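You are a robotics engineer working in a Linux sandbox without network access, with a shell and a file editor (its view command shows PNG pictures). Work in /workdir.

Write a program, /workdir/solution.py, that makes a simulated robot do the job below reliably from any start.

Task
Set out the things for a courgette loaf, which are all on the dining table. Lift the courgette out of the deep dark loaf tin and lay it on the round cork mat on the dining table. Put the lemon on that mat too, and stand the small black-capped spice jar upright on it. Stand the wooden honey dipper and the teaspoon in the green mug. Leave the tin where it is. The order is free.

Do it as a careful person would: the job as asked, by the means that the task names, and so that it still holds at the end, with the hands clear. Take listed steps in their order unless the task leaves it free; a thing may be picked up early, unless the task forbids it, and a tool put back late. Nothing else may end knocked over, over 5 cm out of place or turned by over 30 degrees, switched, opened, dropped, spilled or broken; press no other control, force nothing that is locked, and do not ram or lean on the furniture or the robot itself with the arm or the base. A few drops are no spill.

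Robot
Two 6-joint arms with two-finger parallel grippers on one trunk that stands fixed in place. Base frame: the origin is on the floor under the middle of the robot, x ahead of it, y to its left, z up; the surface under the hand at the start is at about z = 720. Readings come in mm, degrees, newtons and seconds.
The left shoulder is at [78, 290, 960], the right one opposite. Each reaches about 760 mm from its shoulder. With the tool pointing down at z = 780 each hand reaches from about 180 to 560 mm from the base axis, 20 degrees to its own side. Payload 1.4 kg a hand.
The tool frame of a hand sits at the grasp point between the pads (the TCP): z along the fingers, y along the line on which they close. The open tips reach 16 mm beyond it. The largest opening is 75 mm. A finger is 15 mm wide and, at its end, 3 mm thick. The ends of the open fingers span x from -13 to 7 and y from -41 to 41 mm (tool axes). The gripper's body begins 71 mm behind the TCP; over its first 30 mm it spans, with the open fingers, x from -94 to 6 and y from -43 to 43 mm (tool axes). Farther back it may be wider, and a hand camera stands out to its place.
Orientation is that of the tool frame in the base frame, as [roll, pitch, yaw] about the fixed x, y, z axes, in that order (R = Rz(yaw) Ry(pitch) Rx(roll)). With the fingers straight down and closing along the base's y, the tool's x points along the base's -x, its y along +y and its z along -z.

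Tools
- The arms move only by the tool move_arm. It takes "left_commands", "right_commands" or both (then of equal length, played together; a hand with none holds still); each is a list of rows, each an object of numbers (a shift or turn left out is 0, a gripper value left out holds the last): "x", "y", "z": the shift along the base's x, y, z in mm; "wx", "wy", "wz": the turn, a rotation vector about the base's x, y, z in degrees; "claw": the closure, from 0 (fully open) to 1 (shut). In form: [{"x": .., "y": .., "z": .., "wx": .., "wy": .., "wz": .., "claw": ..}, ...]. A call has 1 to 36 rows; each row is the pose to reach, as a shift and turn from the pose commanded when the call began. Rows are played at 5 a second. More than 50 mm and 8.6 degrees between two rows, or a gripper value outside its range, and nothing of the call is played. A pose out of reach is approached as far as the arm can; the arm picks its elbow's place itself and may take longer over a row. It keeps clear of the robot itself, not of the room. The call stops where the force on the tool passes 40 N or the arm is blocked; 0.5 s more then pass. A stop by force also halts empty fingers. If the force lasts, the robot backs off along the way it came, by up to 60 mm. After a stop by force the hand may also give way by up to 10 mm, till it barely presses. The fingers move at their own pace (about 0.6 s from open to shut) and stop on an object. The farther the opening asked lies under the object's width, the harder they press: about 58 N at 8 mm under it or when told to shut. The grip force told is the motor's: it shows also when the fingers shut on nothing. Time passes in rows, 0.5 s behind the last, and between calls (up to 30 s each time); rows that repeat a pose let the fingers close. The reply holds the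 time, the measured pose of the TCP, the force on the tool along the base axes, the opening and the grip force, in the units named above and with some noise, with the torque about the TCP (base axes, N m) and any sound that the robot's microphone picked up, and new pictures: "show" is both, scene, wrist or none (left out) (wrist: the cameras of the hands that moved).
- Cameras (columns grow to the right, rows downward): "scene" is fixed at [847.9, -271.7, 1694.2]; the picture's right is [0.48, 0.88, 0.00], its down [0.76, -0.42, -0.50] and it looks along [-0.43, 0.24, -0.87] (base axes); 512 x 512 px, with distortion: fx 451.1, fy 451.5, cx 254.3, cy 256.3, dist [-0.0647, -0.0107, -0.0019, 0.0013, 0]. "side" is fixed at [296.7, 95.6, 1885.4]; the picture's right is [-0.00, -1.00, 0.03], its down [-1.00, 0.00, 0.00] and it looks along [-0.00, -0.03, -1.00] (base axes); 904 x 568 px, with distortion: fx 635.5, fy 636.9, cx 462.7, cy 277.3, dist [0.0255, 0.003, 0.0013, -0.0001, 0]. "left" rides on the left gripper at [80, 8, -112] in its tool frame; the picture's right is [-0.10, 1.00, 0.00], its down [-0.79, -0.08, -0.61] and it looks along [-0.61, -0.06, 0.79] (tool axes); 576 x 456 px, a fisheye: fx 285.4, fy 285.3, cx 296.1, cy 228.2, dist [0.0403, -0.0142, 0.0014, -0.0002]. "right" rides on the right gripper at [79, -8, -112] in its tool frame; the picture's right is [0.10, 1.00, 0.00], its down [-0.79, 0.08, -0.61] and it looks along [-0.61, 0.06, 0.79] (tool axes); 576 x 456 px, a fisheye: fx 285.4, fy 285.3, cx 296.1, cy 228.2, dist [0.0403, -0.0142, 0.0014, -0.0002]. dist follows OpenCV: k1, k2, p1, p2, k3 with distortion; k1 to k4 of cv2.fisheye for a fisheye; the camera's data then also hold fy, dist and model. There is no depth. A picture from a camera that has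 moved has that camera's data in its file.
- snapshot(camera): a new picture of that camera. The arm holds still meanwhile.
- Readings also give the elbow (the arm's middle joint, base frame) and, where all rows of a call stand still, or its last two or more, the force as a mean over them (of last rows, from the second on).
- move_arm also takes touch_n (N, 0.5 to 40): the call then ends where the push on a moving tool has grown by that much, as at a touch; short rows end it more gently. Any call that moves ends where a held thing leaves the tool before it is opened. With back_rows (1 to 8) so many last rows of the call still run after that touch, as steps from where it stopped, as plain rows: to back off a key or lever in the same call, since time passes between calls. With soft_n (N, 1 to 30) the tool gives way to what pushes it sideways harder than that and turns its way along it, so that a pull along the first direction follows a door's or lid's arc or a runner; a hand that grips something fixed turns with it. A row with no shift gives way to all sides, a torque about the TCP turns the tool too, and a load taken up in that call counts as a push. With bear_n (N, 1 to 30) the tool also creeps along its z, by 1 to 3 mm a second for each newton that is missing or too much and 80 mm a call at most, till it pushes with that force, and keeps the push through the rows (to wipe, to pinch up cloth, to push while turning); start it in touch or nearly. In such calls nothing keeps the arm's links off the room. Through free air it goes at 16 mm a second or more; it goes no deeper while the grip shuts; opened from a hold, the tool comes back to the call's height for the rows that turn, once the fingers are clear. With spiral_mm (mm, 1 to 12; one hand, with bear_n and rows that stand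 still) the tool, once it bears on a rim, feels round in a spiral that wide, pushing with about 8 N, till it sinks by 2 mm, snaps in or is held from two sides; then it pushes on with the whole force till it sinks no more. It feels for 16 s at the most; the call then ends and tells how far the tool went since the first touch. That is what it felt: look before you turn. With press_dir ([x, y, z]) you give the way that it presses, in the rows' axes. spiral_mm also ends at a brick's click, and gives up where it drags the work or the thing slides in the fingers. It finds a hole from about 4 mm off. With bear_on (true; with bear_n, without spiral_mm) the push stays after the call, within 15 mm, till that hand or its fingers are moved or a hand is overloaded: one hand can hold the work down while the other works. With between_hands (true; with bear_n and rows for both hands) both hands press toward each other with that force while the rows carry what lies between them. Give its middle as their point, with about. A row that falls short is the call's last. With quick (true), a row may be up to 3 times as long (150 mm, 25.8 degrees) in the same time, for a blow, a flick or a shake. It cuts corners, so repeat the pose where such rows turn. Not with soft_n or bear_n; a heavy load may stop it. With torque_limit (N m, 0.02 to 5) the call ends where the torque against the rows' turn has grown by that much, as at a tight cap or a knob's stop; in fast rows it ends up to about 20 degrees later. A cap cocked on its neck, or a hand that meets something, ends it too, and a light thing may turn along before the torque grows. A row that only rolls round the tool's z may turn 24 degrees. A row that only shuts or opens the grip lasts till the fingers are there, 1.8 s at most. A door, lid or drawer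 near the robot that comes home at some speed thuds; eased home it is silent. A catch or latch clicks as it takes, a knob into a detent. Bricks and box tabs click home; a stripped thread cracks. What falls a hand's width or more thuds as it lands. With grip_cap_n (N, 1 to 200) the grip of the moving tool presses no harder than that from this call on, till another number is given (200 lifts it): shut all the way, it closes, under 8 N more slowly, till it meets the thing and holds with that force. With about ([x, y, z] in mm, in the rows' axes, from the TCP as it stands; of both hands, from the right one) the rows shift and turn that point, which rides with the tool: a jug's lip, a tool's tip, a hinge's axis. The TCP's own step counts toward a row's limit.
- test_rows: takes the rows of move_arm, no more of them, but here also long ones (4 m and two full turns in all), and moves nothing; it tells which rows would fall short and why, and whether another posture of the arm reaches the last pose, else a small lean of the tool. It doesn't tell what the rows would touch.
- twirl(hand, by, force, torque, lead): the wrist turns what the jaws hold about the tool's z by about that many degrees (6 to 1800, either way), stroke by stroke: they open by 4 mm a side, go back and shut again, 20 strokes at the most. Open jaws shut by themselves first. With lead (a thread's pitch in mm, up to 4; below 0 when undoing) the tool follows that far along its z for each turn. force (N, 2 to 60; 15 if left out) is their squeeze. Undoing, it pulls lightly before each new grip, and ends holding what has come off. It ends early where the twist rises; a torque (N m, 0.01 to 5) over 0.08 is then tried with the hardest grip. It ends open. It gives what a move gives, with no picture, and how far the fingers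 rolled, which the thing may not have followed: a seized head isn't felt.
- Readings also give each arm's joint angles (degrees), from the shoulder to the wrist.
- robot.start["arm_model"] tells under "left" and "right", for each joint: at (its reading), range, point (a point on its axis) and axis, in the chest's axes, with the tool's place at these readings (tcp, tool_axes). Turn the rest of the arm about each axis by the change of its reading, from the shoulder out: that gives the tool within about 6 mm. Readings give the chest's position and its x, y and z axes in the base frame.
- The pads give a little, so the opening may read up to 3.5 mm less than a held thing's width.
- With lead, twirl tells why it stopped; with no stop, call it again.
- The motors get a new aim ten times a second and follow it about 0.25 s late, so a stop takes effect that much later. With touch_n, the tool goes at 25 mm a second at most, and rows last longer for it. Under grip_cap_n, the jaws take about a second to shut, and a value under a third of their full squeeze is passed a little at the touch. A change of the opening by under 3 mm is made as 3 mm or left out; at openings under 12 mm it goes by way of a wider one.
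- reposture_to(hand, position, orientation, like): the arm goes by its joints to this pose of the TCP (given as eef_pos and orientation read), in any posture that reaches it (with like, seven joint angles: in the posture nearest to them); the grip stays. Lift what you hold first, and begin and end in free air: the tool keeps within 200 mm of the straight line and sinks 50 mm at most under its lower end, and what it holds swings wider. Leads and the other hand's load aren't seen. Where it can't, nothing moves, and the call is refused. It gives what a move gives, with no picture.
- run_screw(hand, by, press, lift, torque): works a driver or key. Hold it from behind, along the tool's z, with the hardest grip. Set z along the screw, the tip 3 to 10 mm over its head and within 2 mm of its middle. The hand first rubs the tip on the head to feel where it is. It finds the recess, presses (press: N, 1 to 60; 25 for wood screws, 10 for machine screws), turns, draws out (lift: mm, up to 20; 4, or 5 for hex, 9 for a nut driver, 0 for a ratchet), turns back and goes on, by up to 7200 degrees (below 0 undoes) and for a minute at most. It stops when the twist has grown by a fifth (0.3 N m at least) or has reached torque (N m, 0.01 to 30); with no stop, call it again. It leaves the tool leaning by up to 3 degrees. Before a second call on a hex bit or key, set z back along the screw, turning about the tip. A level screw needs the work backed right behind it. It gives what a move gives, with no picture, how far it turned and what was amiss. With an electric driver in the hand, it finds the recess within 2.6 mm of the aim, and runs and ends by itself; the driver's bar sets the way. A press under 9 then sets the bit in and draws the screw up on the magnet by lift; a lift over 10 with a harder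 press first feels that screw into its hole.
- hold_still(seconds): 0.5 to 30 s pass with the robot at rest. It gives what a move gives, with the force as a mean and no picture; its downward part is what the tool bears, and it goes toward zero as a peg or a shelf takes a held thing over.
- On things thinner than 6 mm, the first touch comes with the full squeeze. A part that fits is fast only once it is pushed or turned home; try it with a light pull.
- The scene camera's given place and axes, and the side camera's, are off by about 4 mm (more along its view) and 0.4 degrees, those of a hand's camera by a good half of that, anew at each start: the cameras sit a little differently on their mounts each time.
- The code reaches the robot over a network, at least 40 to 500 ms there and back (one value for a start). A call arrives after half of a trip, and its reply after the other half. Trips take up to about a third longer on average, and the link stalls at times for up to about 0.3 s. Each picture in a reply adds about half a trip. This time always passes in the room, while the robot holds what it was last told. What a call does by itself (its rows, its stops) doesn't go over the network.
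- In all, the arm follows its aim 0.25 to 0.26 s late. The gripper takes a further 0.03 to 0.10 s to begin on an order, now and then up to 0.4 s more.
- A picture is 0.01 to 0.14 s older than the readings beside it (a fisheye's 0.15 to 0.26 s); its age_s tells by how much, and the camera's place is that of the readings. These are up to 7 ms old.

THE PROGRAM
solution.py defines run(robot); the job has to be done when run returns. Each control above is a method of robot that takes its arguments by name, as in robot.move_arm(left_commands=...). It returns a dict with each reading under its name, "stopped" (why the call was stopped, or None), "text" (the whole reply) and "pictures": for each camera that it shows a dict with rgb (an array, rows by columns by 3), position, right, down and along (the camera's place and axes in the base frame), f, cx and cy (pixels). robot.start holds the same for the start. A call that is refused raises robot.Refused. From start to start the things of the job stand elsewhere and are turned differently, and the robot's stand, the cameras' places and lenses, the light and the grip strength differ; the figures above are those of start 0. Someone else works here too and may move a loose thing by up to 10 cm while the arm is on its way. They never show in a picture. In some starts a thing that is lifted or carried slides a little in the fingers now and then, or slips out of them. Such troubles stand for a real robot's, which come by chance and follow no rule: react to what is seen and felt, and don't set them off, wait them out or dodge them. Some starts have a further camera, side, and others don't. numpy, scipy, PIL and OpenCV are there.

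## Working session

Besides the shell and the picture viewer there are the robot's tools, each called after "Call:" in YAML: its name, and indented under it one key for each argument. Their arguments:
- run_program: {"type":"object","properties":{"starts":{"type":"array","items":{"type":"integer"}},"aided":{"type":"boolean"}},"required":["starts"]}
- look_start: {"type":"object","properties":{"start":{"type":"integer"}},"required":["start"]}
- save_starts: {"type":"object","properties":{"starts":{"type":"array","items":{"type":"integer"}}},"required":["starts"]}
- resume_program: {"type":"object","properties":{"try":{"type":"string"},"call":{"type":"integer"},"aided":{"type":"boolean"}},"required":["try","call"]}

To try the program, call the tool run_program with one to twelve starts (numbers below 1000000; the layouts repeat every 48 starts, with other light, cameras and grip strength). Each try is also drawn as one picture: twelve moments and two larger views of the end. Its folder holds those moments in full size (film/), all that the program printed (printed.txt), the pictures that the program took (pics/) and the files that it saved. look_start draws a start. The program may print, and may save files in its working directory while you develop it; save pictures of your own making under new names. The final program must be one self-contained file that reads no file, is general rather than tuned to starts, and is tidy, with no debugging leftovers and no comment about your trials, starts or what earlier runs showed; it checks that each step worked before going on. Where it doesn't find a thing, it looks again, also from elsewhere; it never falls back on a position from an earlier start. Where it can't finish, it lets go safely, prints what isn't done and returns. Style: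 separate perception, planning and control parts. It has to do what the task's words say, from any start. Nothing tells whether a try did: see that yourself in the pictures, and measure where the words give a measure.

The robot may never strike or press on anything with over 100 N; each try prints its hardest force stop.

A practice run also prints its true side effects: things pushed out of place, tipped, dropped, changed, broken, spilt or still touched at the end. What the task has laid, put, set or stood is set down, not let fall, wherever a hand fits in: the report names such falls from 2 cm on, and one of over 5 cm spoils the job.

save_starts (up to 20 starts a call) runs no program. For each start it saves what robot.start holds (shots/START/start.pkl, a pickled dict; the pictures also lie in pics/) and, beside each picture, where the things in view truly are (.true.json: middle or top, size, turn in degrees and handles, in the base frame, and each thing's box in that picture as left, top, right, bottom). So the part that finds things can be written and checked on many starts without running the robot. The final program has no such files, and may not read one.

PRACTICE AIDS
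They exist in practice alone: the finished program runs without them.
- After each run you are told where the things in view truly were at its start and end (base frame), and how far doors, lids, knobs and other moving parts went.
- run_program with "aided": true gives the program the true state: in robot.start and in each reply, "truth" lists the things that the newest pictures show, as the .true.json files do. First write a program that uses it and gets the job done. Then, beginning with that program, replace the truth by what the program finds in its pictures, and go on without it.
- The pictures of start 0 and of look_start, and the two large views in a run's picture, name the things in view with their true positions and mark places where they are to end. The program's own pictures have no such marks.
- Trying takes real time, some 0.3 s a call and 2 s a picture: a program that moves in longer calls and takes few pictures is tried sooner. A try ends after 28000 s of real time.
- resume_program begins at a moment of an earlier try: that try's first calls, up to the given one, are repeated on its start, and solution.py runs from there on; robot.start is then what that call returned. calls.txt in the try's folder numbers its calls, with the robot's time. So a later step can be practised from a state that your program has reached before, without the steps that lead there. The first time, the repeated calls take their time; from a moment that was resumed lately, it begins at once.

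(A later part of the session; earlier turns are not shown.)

View /workdir/dev/a.png

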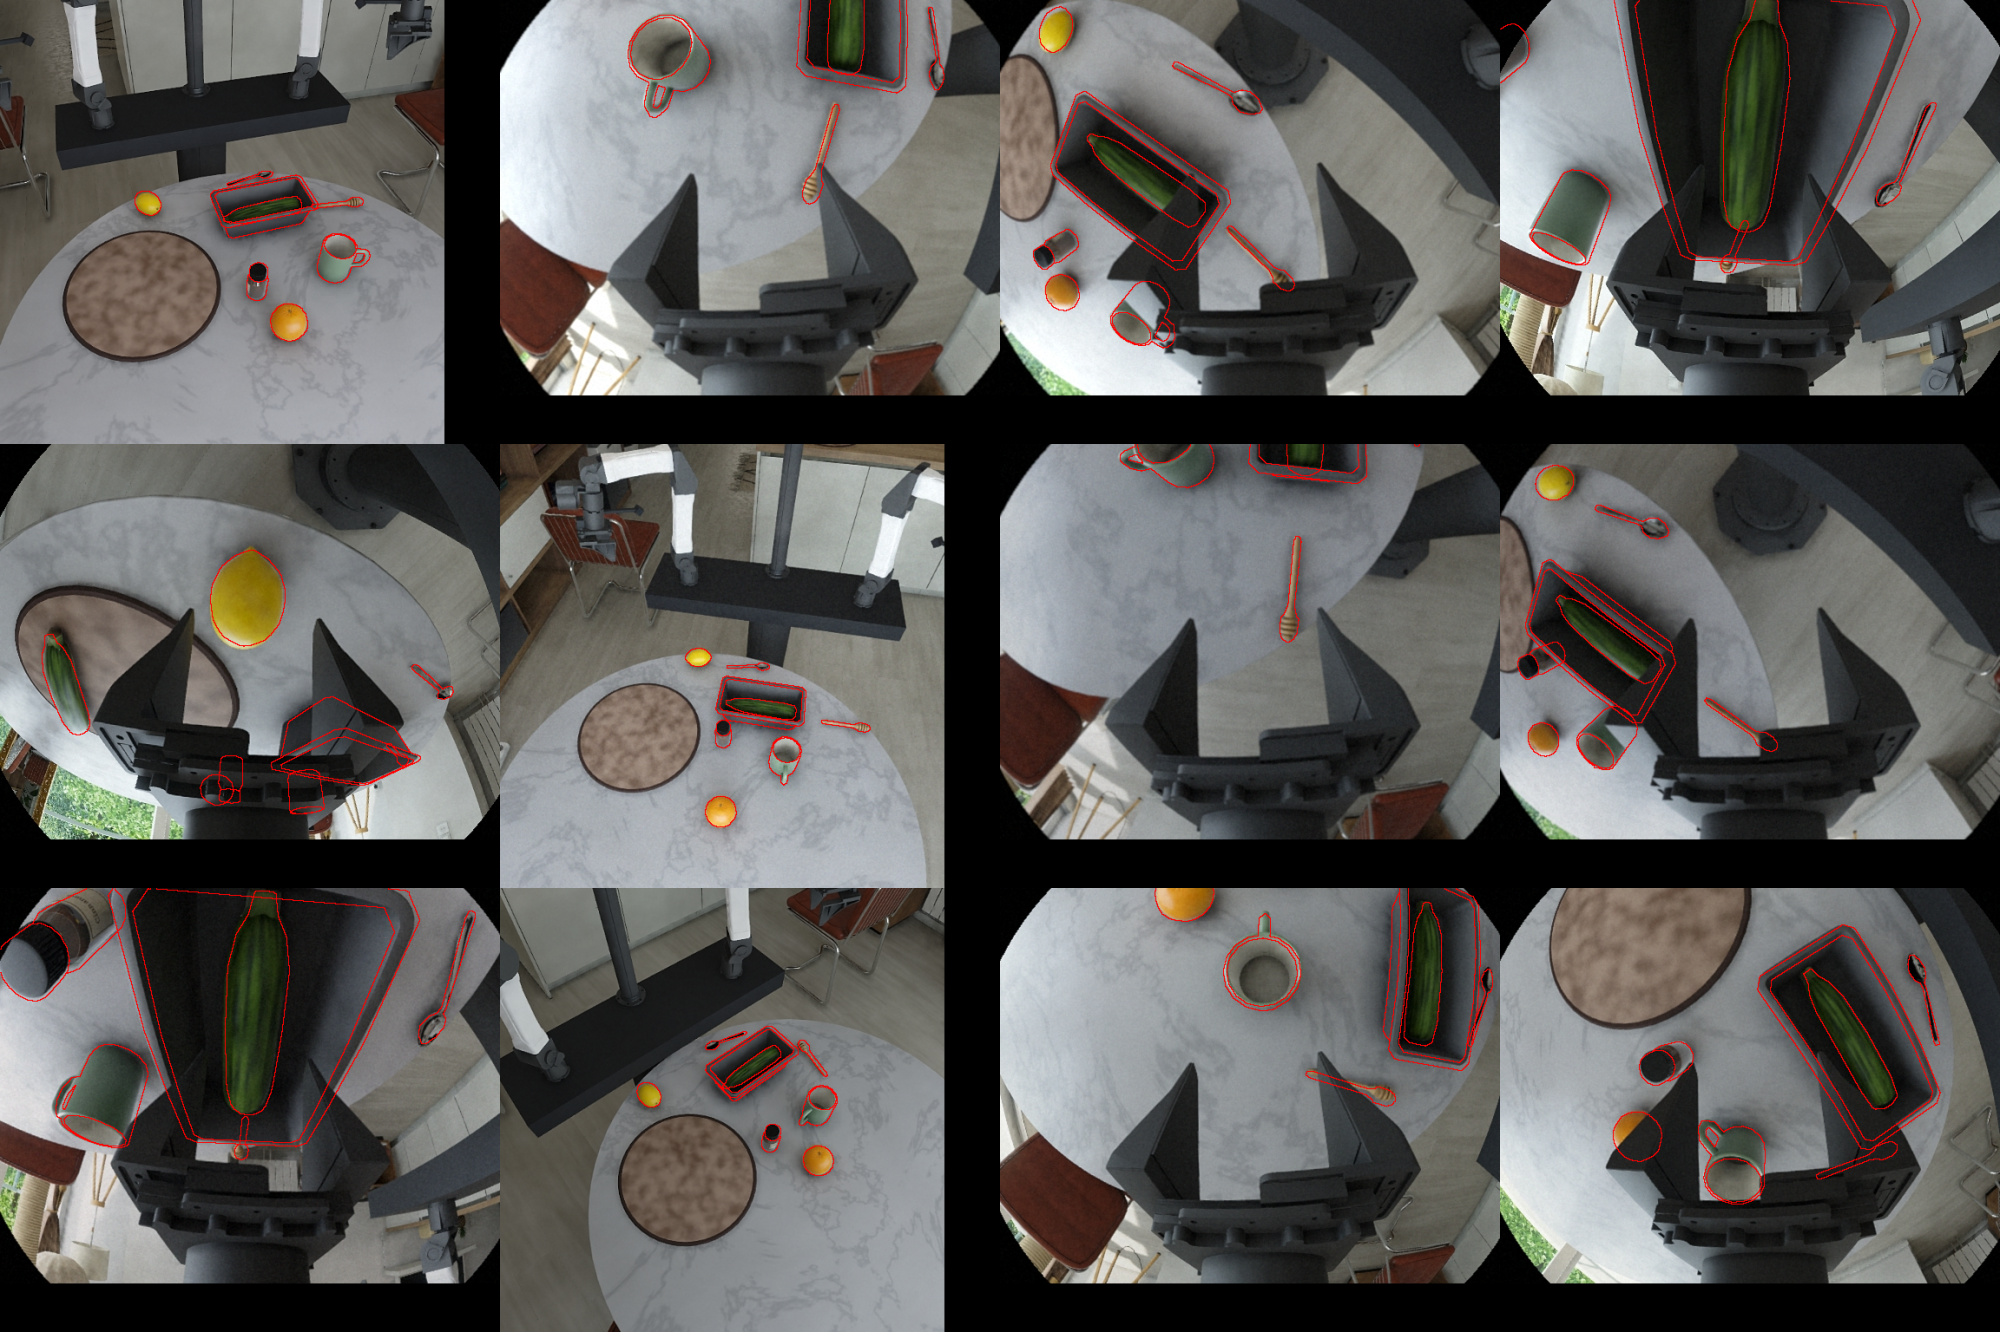

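```bash
cd /workdir/dev; ls -la . parts; cat build.sh; wc -l parts/*
```

```text
.:
total 19848
drwxr-xr-x 3 agent agent    4096 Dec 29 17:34 .
drwxr-xr-x 8 agent agent    4096 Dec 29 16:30 ..
-rw-r--r-- 1 agent agent 3623686 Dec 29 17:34 a.png
-rw-r--r-- 1 agent agent   48610 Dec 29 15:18 all.txt
-rwxr-xr-x 1 agent agent     531 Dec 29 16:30 build.sh
-rw-r--r-- 1 agent agent 3425429 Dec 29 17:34 colours.pkl
-rw-r--r-- 1 agent agent     316 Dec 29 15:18 common.py
-rw-r--r-- 1 agent agent    1770 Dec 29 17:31 data.py
-rw-r--r-- 1 agent agent    3117 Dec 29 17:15 exp1.py
-rw-r--r-- 1 agent agent    3859 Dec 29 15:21 geo.py
-rw-r--r-- 1 agent agent 3473363 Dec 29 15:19 m_scene0.png
-rw-r--r-- 1 agent agent 3551903 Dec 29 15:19 m_scene1.png
-rw-r--r-- 1 agent agent 2535929 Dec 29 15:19 m_side0.png
-rw-r--r-- 1 agent agent 2621941 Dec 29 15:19 m_side1.png
-rw-r--r-- 1 agent agent     743 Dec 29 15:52 mont.py
-rw-r--r-- 1 agent agent    2763 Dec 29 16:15 o1.txt
-rw-r--r-- 1 agent agent    2796 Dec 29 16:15 o2.txt
drwxr-xr-x 2 agent agent    4096 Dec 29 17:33 parts
-rw-r--r-- 1 agent agent    1170 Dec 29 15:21 probe1.py
-rw-r--r-- 1 agent agent    1552 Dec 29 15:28 probe2.py
-rw-r--r-- 1 agent agent     869 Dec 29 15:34 probe3.py
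-rw-r--r-- 1 agent agent     634 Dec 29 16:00 probe4.py
-rw-r--r-- 1 agent agent    1668 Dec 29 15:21 probe_lib.py
-rw-r--r-- 1 agent agent    8211 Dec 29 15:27 reg.py
-rw-r--r-- 1 agent agent  120925 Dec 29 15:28 reg_004_start1.pkl
-rw-r--r-- 1 agent agent   79622 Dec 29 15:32 reg_005_start1.pkl
-rw-r--r-- 1 agent agent   43565 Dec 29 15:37 reg_006_start10.pkl
-rw-r--r-- 1 agent agent  192178 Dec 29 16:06 reg_007_start1.pkl
-rw-r--r-- 1 agent agent  192229 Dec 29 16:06 reg_007_start10.pkl
-rw-r--r-- 1 agent agent  192146 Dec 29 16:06 reg_007_start3.pkl
-rw-r--r-- 1 agent agent     683 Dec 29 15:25 t1.py
-rw-r--r-- 1 agent agent     586 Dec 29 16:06 t10.py
-rw-r--r-- 1 agent agent    2457 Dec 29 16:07 t11.py
-rw-r--r-- 1 agent agent     463 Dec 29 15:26 t2.py
-rw-r--r-- 1 agent agent     794 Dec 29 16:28 t20.py
-rw-r--r-- 1 agent agent     252 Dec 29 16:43 t21.py
-rw-r--r-- 1 agent agent    1432 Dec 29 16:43 t22.py
-rw-r--r-- 1 agent agent     699 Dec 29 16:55 t23.py
-rw-r--r-- 1 agent agent     371 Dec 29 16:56 t24.py
-rw-r--r-- 1 agent agent     890 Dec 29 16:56 t25.py
-rw-r--r-- 1 agent agent     473 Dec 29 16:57 t26.py
-rw-r--r-- 1 agent agent    1558 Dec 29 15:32 t3.py
-rw-r--r-- 1 agent agent     626 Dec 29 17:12 t30.py
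-rw-r--r-- 1 agent agent    1131 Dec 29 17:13 t31.py
-rw-r--r-- 1 agent agent    1012 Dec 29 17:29 t32.py
-rw-r--r-- 1 agent agent    1093 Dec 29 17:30 t33.py
-rw-r--r-- 1 agent agent     661 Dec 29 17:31 t34.py
-rw-r--r-- 1 agent agent    1923 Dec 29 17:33 t35.py
-rw-r--r-- 1 agent agent    2508 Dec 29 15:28 t4.py
-rw-r--r-- 1 agent agent    1219 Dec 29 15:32 t5.py
-rw-r--r-- 1 agent agent    1807 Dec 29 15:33 t6.py
-rw-r--r-- 1 agent agent     369 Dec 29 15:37 t7.py
-rw-r--r-- 1 agent agent    2100 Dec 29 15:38 t8.py
-rw-r--r-- 1 agent agent     617 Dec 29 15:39 t9.py
-rw-r--r-- 1 agent agent    1109 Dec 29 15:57 tb.py
-rw-r--r-- 1 agent agent     840 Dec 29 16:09 tb2.py
-rw-r--r-- 1 agent agent    1871 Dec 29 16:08 tc.py
-rw-r--r-- 1 agent agent    2259 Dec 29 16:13 tp.py
-rw-r--r-- 1 agent agent    1160 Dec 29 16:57 vw.py

parts:
total 112
drwxr-xr-x 2 agent agent  4096 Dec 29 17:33 .
drwxr-xr-x 3 agent agent  4096 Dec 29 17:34 ..
-rw-r--r-- 1 agent agent 18464 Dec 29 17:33 p0_geometry.py
-rw-r--r-- 1 agent agent 17505 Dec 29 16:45 p1a_calibration.py
-rw-r--r-- 1 agent agent  1589 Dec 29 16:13 p1b_masks.py
-rw-r--r-- 1 agent agent  3120 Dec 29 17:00 p1c_stub.py
-rw-r--r-- 1 agent agent  2480 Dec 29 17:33 p1c_things.py
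-rw-r--r-- 1 agent agent 21820 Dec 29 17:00 p2_planning.py
-rw-r--r-- 1 agent agent  6372 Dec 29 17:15 p3_control.py
-rw-r--r-- 1 agent agent  8803 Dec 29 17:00 p4_job.py
-rw-r--r-- 1 agent agent  5813 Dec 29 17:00 z_log.py
#!/bin/bash
# usage: build.sh stub|dev|final
cd /workdir/dev/parts
case $1 in
 stub) cat p0_geometry.py p1a_calibration.py p1b_masks.py p1c_stub.py p2_planning.py p3_control.py p4_job.py z_log.py;;
 dev) cat p0_geometry.py p1a_calibration.py p1b_masks.py p1c_things.py p2_planning.py p3_control.py p4_job.py z_log.py;;
 final) cat p0_geometry.py p1a_calibration.py p1b_masks.py p1c_things.py p2_planning.py p3_control.py p4_job.py;;
esac > /workdir/solution.py
python3 -m py_compile /workdir/solution.py && wc /workdir/solution.py
  450 parts/p0_geometry.py
  317 parts/p1a_calibration.py
   33 parts/p1b_masks.py
   70 parts/p1c_stub.py
   50 parts/p1c_things.py
  394 parts/p2_planning.py
  143 parts/p3_control.py
  203 parts/p4_job.py
  124 parts/z_log.py
 1784 total
```

```bash
cd /workdir/dev; cat parts/p0_geometry.py
```

```text
"""Set out the things for a courgette loaf.

The file has five parts: geometry (rotations, cameras, the arm, the shapes of
the things), perception (where the hands and the things truly are), planning
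(grasps, places and paths), control (driving an arm) and the job itself.
Lengths are in mm, angles in degrees, all in the robot's base frame.
"""
import copy
from dataclasses import dataclass, replace

import cv2
import numpy as np
from scipy.spatial.transform import Rotation

# ----------------------------------------------------------------------------
# Geometry
# ----------------------------------------------------------------------------

X, Y, Z = np.eye(3)
TABLE_Z = 720.0
MAT_Z = 726.0
MAT_RADIUS = 180.0


def dot(a, b):
    return np.einsum("...i,...i", a, b)


def length(v):
    return np.sqrt(dot(v, v))


def unit(v):
    v = np.asarray(v, float)
    return v / np.maximum(length(v), 1e-9)[..., None]


def rotation(vector):
    """Rotation matrices of rotation vectors."""
    vector = np.asarray(vector, float)
    matrices = Rotation.from_rotvec(vector.reshape(-1, 3), degrees=True).as_matrix()
    return matrices.reshape(vector.shape[:-1] + (3, 3))


def turn(axis, angle):
    return rotation(axis * np.asarray(angle, float)[..., None])


def rotation_vector(matrix):
    return Rotation.from_matrix(matrix).as_rotvec(degrees=True)


def apply(matrix, v):
    return (matrix @ np.asarray(v, float)[..., None])[..., 0]


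def transposed(matrix):
    return np.swapaxes(matrix, -1, -2)


def heading(angle):
    angle = np.radians(angle)
    return np.stack([np.cos(angle), np.sin(angle), np.zeros_like(angle)], -1)


def azimuth(v):
    return np.degrees(np.arctan2(v[..., 1], v[..., 0]))


def angle_between(a, b):
    return np.degrees(np.arccos(np.clip(dot(unit(a), unit(b)), -1, 1)))


def grid(*values):
    """Every combination of the values, as one flat array for each argument."""
    return [g.ravel() for g in np.meshgrid(*[np.asarray(v, float) for v in values], indexing="ij")]


def circle(centre, radius, z, count):
    """Points of a level circle and their outward normals."""
    normals = heading(np.arange(count) * 360.0 / count)
    return np.array([centre[0], centre[1], z]) + radius * normals, normals


@dataclass
class Pose:
    """A position and an orientation, or arrays of them."""
    p: np.ndarray
    R: np.ndarray

    def __getitem__(self, index):
        return Pose(self.p[index], self.R[index])

    def __mul__(self, other):
        return Pose(self.p + apply(self.R, other.p), self.R @ other.R)

    def inverse(self):
        return Pose(-apply(transposed(self.R), self.p), transposed(self.R))

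    def shifted(self, shift):
        p = self.p + shift
        return Pose(p, np.broadcast_to(self.R, p.shape + (3,)))

    def nudged(self, change):
        """Shifted and turned a little (three values each), along its own axes."""
        return self * Pose(change[:3], rotation(change[3:]))

    def place(self, points):
        """Points given in this frame, in the base frame."""
        return self.p[..., None, :] + points @ transposed(self.R)

    def towards(self, other, parts):
        """Poses on the straight way to another pose."""
        parts = np.asarray(parts, float)[:, None]
        swing = rotation_vector(other.R @ self.R.T)
        return Pose(self.p + parts * (other.p - self.p), rotation(parts * swing) @ self.R)


class Camera:
    """A picture with its lens and its pose."""

    def __init__(self, picture):
        self.rgb = np.asarray(picture["rgb"])
        axes = np.array([picture["right"], picture["down"], picture["along"]], float).T
        self.pose = Pose(np.array(picture["position"], float), Rotation.from_matrix(axes).as_matrix())
        self.focal = np.array([picture["f"], picture.get("fy", picture["f"])], float)
        self.middle = np.array([picture["cx"], picture["cy"]], float)
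        self.dist = np.append(np.array(picture.get("dist", []), float), np.zeros(5))[:5]
        self.fisheye = picture.get("model") == "fisheye"

    def at(self, pose):
        moved = copy.copy(self)
        moved.pose = pose
        return moved

    def reduced(self, scale):
        small = copy.copy(self)
        small.rgb = cv2.resize(self.rgb, None, fx=scale, fy=scale, interpolation=cv2.INTER_AREA)
        small.focal, small.middle = scale * self.focal, scale * (self.middle + 0.5) - 0.5
        return small

    def window(self, centre, size, scale):
        """A square part of the picture, magnified, and the function that cuts it from a like image."""
        shift = (size - 1) / 2 - scale * centre
        warp = np.column_stack([scale * np.eye(2), shift])
        part = copy.copy(self)
        part.rgb = cv2.warpAffine(cv2.GaussianBlur(self.rgb, (0, 0), 0.4 / min(scale, 1)), warp, (size, size),
                                  borderMode=cv2.BORDER_REPLICATE)
        part.focal, part.middle = scale * self.focal, scale * self.middle + shift
        return part, lambda mask: cv2.warpAffine(mask.astype(np.float32), warp, (size, size)) > 0.99

    def _fisheye_gain(self, angle):
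        k, a = self.dist, angle * angle
        return 1 + a * (k[0] + a * (k[1] + a * (k[2] + a * k[3])))

    def _distorted(self, x, y):
        k1, k2, p1, p2, k3 = self.dist
        r = np.minimum(x * x + y * y, 1.5)
        gain = 1 + r * (k1 + r * (k2 + r * k3))
        return np.stack([x * gain + 2 * p1 * x * y + p2 * (r + 2 * x * x),
                         y * gain + 2 * p2 * x * y + p1 * (r + 2 * y * y)], -1)

    def project(self, points):
        local = (points - self.pose.p) @ self.pose.R
        if self.fisheye:
            radius = length(local[..., :2]) + 1e-9
            angle = np.arctan2(radius, local[..., 2])
            flat = local[..., :2] * (angle * self._fisheye_gain(np.minimum(angle, 1.6)) / radius)[..., None]
        else:
            depth = np.maximum(local[..., 2], 1.0)
            flat = self._distorted(local[..., 0] / depth, local[..., 1] / depth)
        return flat * self.focal + self.middle

    def rays(self, pixels):
        flat = (np.asarray(pixels, float) - self.middle) / self.focal
        if self.fisheye:
            radius = angle = length(flat) + 1e-9
            for _ in range(4):
                angle = radius / self._fisheye_gain(angle)
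            local = np.concatenate([flat * (np.sin(angle) / radius)[..., None], np.cos(angle)[..., None]], -1)
        else:
            ideal = flat
            for _ in range(6):
                ideal = ideal + flat - self._distorted(ideal[..., 0], ideal[..., 1])
            local = unit(np.concatenate([ideal, np.ones_like(ideal[..., :1])], -1))
        return local @ self.pose.R.T

    def on_plane(self, pixels, z):
        """Where the pixels' rays meet a level plane; far away if they miss it."""
        rays = self.rays(pixels)
        return self.pose.p + rays * ((z - self.pose.p[2]) / np.minimum(rays[..., 2], -1e-3))[..., None]

    def shows(self, pixels, border=3):
        height, width = self.rgb.shape[:2]
        inside = ((pixels >= border) & (pixels <= np.array([width, height]) - 1 - border)).all(-1)
        if self.fisheye:
            inside &= length((pixels - self.middle) / self.focal) < 1.06
        return inside

    def pixels(self):
        height, width = self.rgb.shape[:2]
        return np.stack(np.meshgrid(np.arange(width), np.arange(height)), -1).astype(float)


# The arm. Its joints are azimuth, shoulder, elbow, wrist pitch, wrist yaw and
# roll, counted alike on both sides; at zero it points straight up.
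SIDE = {"left": 1, "right": -1}
SHOULDER_OFFSET = 20.0
UPPER_ARM = 264.0
FOREARM = np.array([-60.0, 0.0, 245.0])
WRIST_LINK = 74.0
WRIST_TO_TCP = np.array([44.0, 0.0, 166.3])
JOINT_LOW = np.array([-145.0, -85.0, 27.0, -87.0, -75.0, -117.0])
JOINT_HIGH = np.array([145.0, 115.0, 165.0, 87.0, 75.0, 117.0])
FULL_OPENING = 75.0


class Linkage:
    """An arm's links on its base, which may be a little off its nominal place."""

    def __init__(self, side, base_error=np.zeros(6)):
        self.side = side
        self.base = Pose(np.array([60.0, 300.0 * SIDE[side], 960.0]), np.eye(3)).nudged(base_error)

    def frames(self, q):
        """The elbow, the frame behind the wrist's pitch joint, and the tool."""
        frame = self.base.R @ turn(Z, q[..., 0])
        shoulder = self.base.p + SHOULDER_OFFSET * frame[..., 0]
        elbow = shoulder + UPPER_ARM * (frame @ turn(Y, q[..., 1]))[..., 2]
        wrist = Pose(elbow + frame @ turn(Y, q[..., 1] + q[..., 2]) @ FOREARM, frame @ turn(Y, q[..., 1:4].sum(-1)))
        axes = wrist.R @ turn(X, q[..., 4]) @ turn(Z, q[..., 5])
        return elbow, wrist, Pose(wrist.p + WRIST_LINK * wrist.R[..., 2] + axes @ WRIST_TO_TCP, axes)

    def tool(self, q):
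        return self.frames(q)[2]

    def joints(self, tool):
        """Inverse kinematics with the elbow up; NaN where the pose is out of reach."""
        tool = self.base.inverse() * tool
        centre = tool.p - tool.R @ WRIST_TO_TCP
        swing = np.arctan2(centre[..., 1], centre[..., 0])
        outward = heading(np.degrees(swing))
        fingers = tool.R[..., 2]
        pitch = np.arctan2(dot(fingers, outward), fingers[..., 2]) % (2 * np.pi)
        yaw = np.arcsin(np.clip(-dot(fingers, np.cross(Z, outward)), -1, 1))
        yaw_axis = outward * np.cos(pitch)[..., None] - Z * np.sin(pitch)[..., None]
        roll = np.arctan2(-dot(yaw_axis, tool.R[..., 1]), dot(yaw_axis, tool.R[..., 0]))
        out = length(centre[..., :2]) - SHOULDER_OFFSET - WRIST_LINK * np.sin(pitch)
        up = centre[..., 2] - WRIST_LINK * np.cos(pitch)
        forearm = length(FOREARM)
        cosine = (out ** 2 + up ** 2 - UPPER_ARM ** 2 - forearm ** 2) / (2 * UPPER_ARM * forearm)
        bend = np.arccos(np.where(np.abs(cosine) <= 1, cosine, np.nan))
        shoulder = np.arctan2(out, up) - np.arctan2(forearm * np.sin(bend), UPPER_ARM + forearm * np.cos(bend))
        elbow = bend - np.arctan2(FOREARM[0], FOREARM[2])
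        return np.degrees(np.stack([swing, shoulder, elbow, pitch - shoulder - elbow, yaw, roll], -1))

    def torques(self, q, load):
        """Roughly what each joint bears, in N m, with a load in kg."""
        elbow, wrist, tool = self.frames(q + np.vstack([np.zeros(6), np.eye(6)]))
        hand = tool.p + tool.R @ np.array([-40.0, 0.0, -110.0])
        moment = (1.2 * elbow + wrist.p + 1.1 * hand + load * tool.p)[:, 2]
        return (moment[1:] - moment[0]) * 9.81e-3 / np.radians(1)

    def balls(self, q):
        """Centres and radii of balls that cover the hand's body, the wrist and the forearm."""
        elbow, wrist, tool = self.frames(q)
        body = body_balls(self.side)
        motors = np.array([[-45, 0, WRIST_LINK, 40], [-72, 0, WRIST_LINK, 40], [0, 0, 35, 42], [0, 0, 0, 52]])
        forearm = elbow[..., None, :] + np.array([[0.3], [0.55], [0.8]]) * (wrist.p - elbow)[..., None, :]
        centres = np.concatenate([tool.place(body[:, :3]), wrist.place(motors[:, :3]), forearm], -2)
        return centres, np.concatenate([body[:, 3], motors[:, 3], [55.0] * 3])


NOMINAL = {side: Linkage(side) for side in SIDE}

# A finger, from its tip back: z, the least and greatest x, and its thickness.
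FINGER_SECTIONS = np.array([[16, -6, 4, 2.5], [0, -20, 6, 4], [-12, -29, 6, 6], [-30, -43, 6, 13],
                            [-42, -52, 6, 19], [-53, -94, 6, 23], [-68, -94, 6, 23]], float)


def finger_corners(opening, sign):
    """The corners of one finger's sections, in the tool frame."""
    return np.array([[(x, sign * (opening / 2 + y), z) for x in (back, front) for y in (0, thickness)]
                     for z, back, front, thickness in FINGER_SECTIONS])


def _finger_cover():
    """Balls (x, y, z, radius) that cover one finger of a shut hand."""
    balls = []
    for z in (14, 7, 0, -9, -18, -28, -40):
        back, front, thickness = (np.interp(-z, -FINGER_SECTIONS[:, 0], FINGER_SECTIONS[:, k]) for k in (1, 2, 3))
        radius = max(thickness / 2, 1.5)
        balls += [(x, thickness / 2, z, radius) for x in np.linspace(back + radius, front - radius, 2 if z > -9 else 3)]
    return np.array(balls + [(x, 11.5, -61, 12.5) for x in (-4, -24, -44, -64, -84)])


FINGER_COVER = _finger_cover()


def finger_balls(opening):
    """Centres in the tool frame and radii of balls that cover both fingers."""
    one = FINGER_COVER[:, :3] + np.asarray(opening, float)[..., None, None] / 2 * Y
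    return np.concatenate([one, one * [1, -1, 1]], -2), np.tile(FINGER_COVER[:, 3], 2)


def body_balls(side):
    """Balls that cover the rest of the hand and its camera."""
    balls = [(x, y, -83, 17) for x in (-8, -32, -56, -80) for y in (-29, 0, 29)]
    balls += [(-44, 0, z, 34) for z in (-112, -139, -166)]
    balls += [(x, 8 * SIDE[side], -120, radius) for x, radius in ((5, 10), (30, 10), (55, 10), (84, 19))]
    return np.array(balls, float)


# The things, as outlines turned about their axis: (place along it, radius).
OUTLINES = {name: np.array(outline, float) for name, outline in {
    "courgette": [(-104, 12), (-98, 20), (-70, 23), (0, 22), (55, 19.5), (78, 14.5), (91, 8), (104, 5.5)],
    "lemon": [(-41, 3), (-35, 13), (-25, 22.5), (-12, 27.7), (0, 29), (12, 27.7), (25, 22.5), (35, 13), (41, 3)],
    "orange": [(-35, 8), (-29, 22), (-17, 33.5), (0, 38), (17, 33.5), (29, 22), (35, 8)],
    "jar": [(-42.5, 21), (9, 22), (23, 16), (25.5, 18.5), (42.5, 18.5)],
    "dipper": [(-70, 2.5), (-64, 4.4), (22, 3.8), (35, 8), (39, 11.5), (57, 11.5), (66, 8), (70, 2.5)],
    "spoon": [(-70, 3), (-64, 4.4), (20, 2.3), (28, 3), (35, 10.5), (47, 14.5), (60, 11), (70, 3)],
    "mug": [(-44, 36), (-38, 37.5), (44, 38)],
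    "mat": [(-3, MAT_RADIUS), (3, MAT_RADIUS)],
}.items()}
UTENSILS = ("spoon", "dipper")
TIN_RIM = np.array([125.0, 65.0, 35.0])
TIN_BOTTOM = TABLE_Z + 4
TIN_FLOOR = np.array([100.0, 42.0])
TIN_FLARE = np.array([15.0, 13.0])
MUG_INNER_RADIUS = 34.5
MUG_FLOOR = TABLE_Z + 6
MUG_RIM = TABLE_Z + 88
MUG_HANDLE = np.array([[28, 48, 9], [24, 64, 9], [10, 71, 9], [-6, 71, 9], [-22, 62, 9]], float)
BEAM_CENTRE = np.array([46.5, 0.0, 828.5])
BEAM_HALF = np.array([120.0, 431.0, 30.0])


@dataclass
class Thing:
    """A thing's middle, its axis and a direction across it: that of the mug's
    handle, or of the width of the spoon's bowl or of the tin."""
    name: str
    centre: np.ndarray
    axis: np.ndarray
    across: np.ndarray

    @classmethod
    def at(cls, name, frame):
        return cls(name, frame.p, frame.R[:, 0], frame.R[:, 1])

    @property
    def outline(self):
        return OUTLINES[self.name]

    @property
    def upright(self):
        return self.axis[2] > 0.9

    @property
    def size(self):
        """The radius of a ball round it."""
        return {"tin": length(TIN_RIM), "mug": 88.0}.get(self.name) or length(self.outline).max()

    def radius_at(self, along):
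        return np.interp(along, *self.outline.T)

    def frame(self):
        return Pose(self.centre, np.stack([self.axis, self.across, np.cross(self.axis, self.across)], -1))

    def moved(self, pose):
        """This thing, given in the pose's frame, in the base frame."""
        return Thing.at(self.name, pose * self.frame())

    def ends(self):
        return self.centre + np.outer(self.outline[[0, -1], 0], self.axis)

    def balls(self):
        """Balls (place along the axis, radius) that fill the thing."""
        end = self.outline[-1, 0]
        along = np.linspace(-end, end, 15)[1:-1]
        return along, np.minimum(self.radius_at(along), end - np.abs(along) + 2)

    def lowest(self):
        along, radius = self.outline.T
        if self.name == "spoon":
            radius = radius * 0.45
        return (self.centre[2] + along * self.axis[2] - radius * length(self.axis[:2])).min()

    def highest(self):
        if self.name == "tin":
            return self.centre[2] + TIN_RIM[2]
        along, radius = self.outline.T
        return (self.centre[2] + along * self.axis[2] + radius * length(self.axis[:2])).max()

    def resting(self, z):
        return replace(self, centre=self.centre + Z * (z - self.lowest()))

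    def distance(self, points):
        """How far the points are outside the thing."""
        if self.name == "tin":
            local = np.abs((points - self.centre) @ self.frame().R)
            height = points[..., 2] - TIN_BOTTOM
            hollow = (TIN_FLOOR + TIN_FLARE * (height / 66)[..., None] - local[..., :2]).min(-1)
            return np.maximum(box_distance(local - TIN_RIM), np.minimum(hollow, height))
        along = (points - self.centre) @ self.axis
        across = np.sqrt(np.maximum(dot(points - self.centre, points - self.centre) - along ** 2, 0))
        radial = across - self.radius_at(along)
        if self.name == "mug":
            radial = np.maximum(radial, MUG_INNER_RADIUS - across)
        distance = box_distance(np.stack([radial, np.abs(along) - self.outline[-1, 0]], -1))
        if self.name == "mug":
            for up, out, radius in MUG_HANDLE:
                distance = np.minimum(distance, length(points - self.centre - up * Z - out * self.across) - radius)
        return distance


@dataclass
class Capsule:
    """A rounded rod."""
    first: np.ndarray
    last: np.ndarray
    radius: float

    def distance(self, points):
        way = self.last - self.first
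        part = np.clip((points - self.first) @ way / (way @ way), 0, 1)
        return length(points - self.first - part[..., None] * way) - self.radius


def box_distance(excess):
    return length(np.maximum(excess, 0)) + np.minimum(excess.max(-1), 0)


def behind_beam(eye, points):
    """Whether the beam that carries the arms stands between the eye and the points."""
    way = points - eye + 1e-9
    first, second = ((BEAM_CENTRE + sign * (BEAM_HALF - 1) - eye) / way for sign in (-1, 1))
    enters, leaves = np.minimum(first, second).max(-1), np.maximum(first, second).min(-1)
    return (enters < leaves) & (enters < 1) & (leaves > 0)


def lying(name, xy, direction, z=TABLE_Z):
    """A thing at rest on its side; the dipper's thick head lifts that end."""
    axis = unit(heading(direction) + (0.068 if name == "dipper" else 0.0) * Z)
    thing = Thing(name, np.array([xy[0], xy[1], z + TIN_RIM[2]]), axis, heading(direction + 90))
    return thing if name == "tin" else thing.resting(z)


def standing(name, xy, direction=0.0, z=TABLE_Z):
    return Thing(name, np.array([xy[0], xy[1], z]), Z, heading(direction)).resting(z)
```

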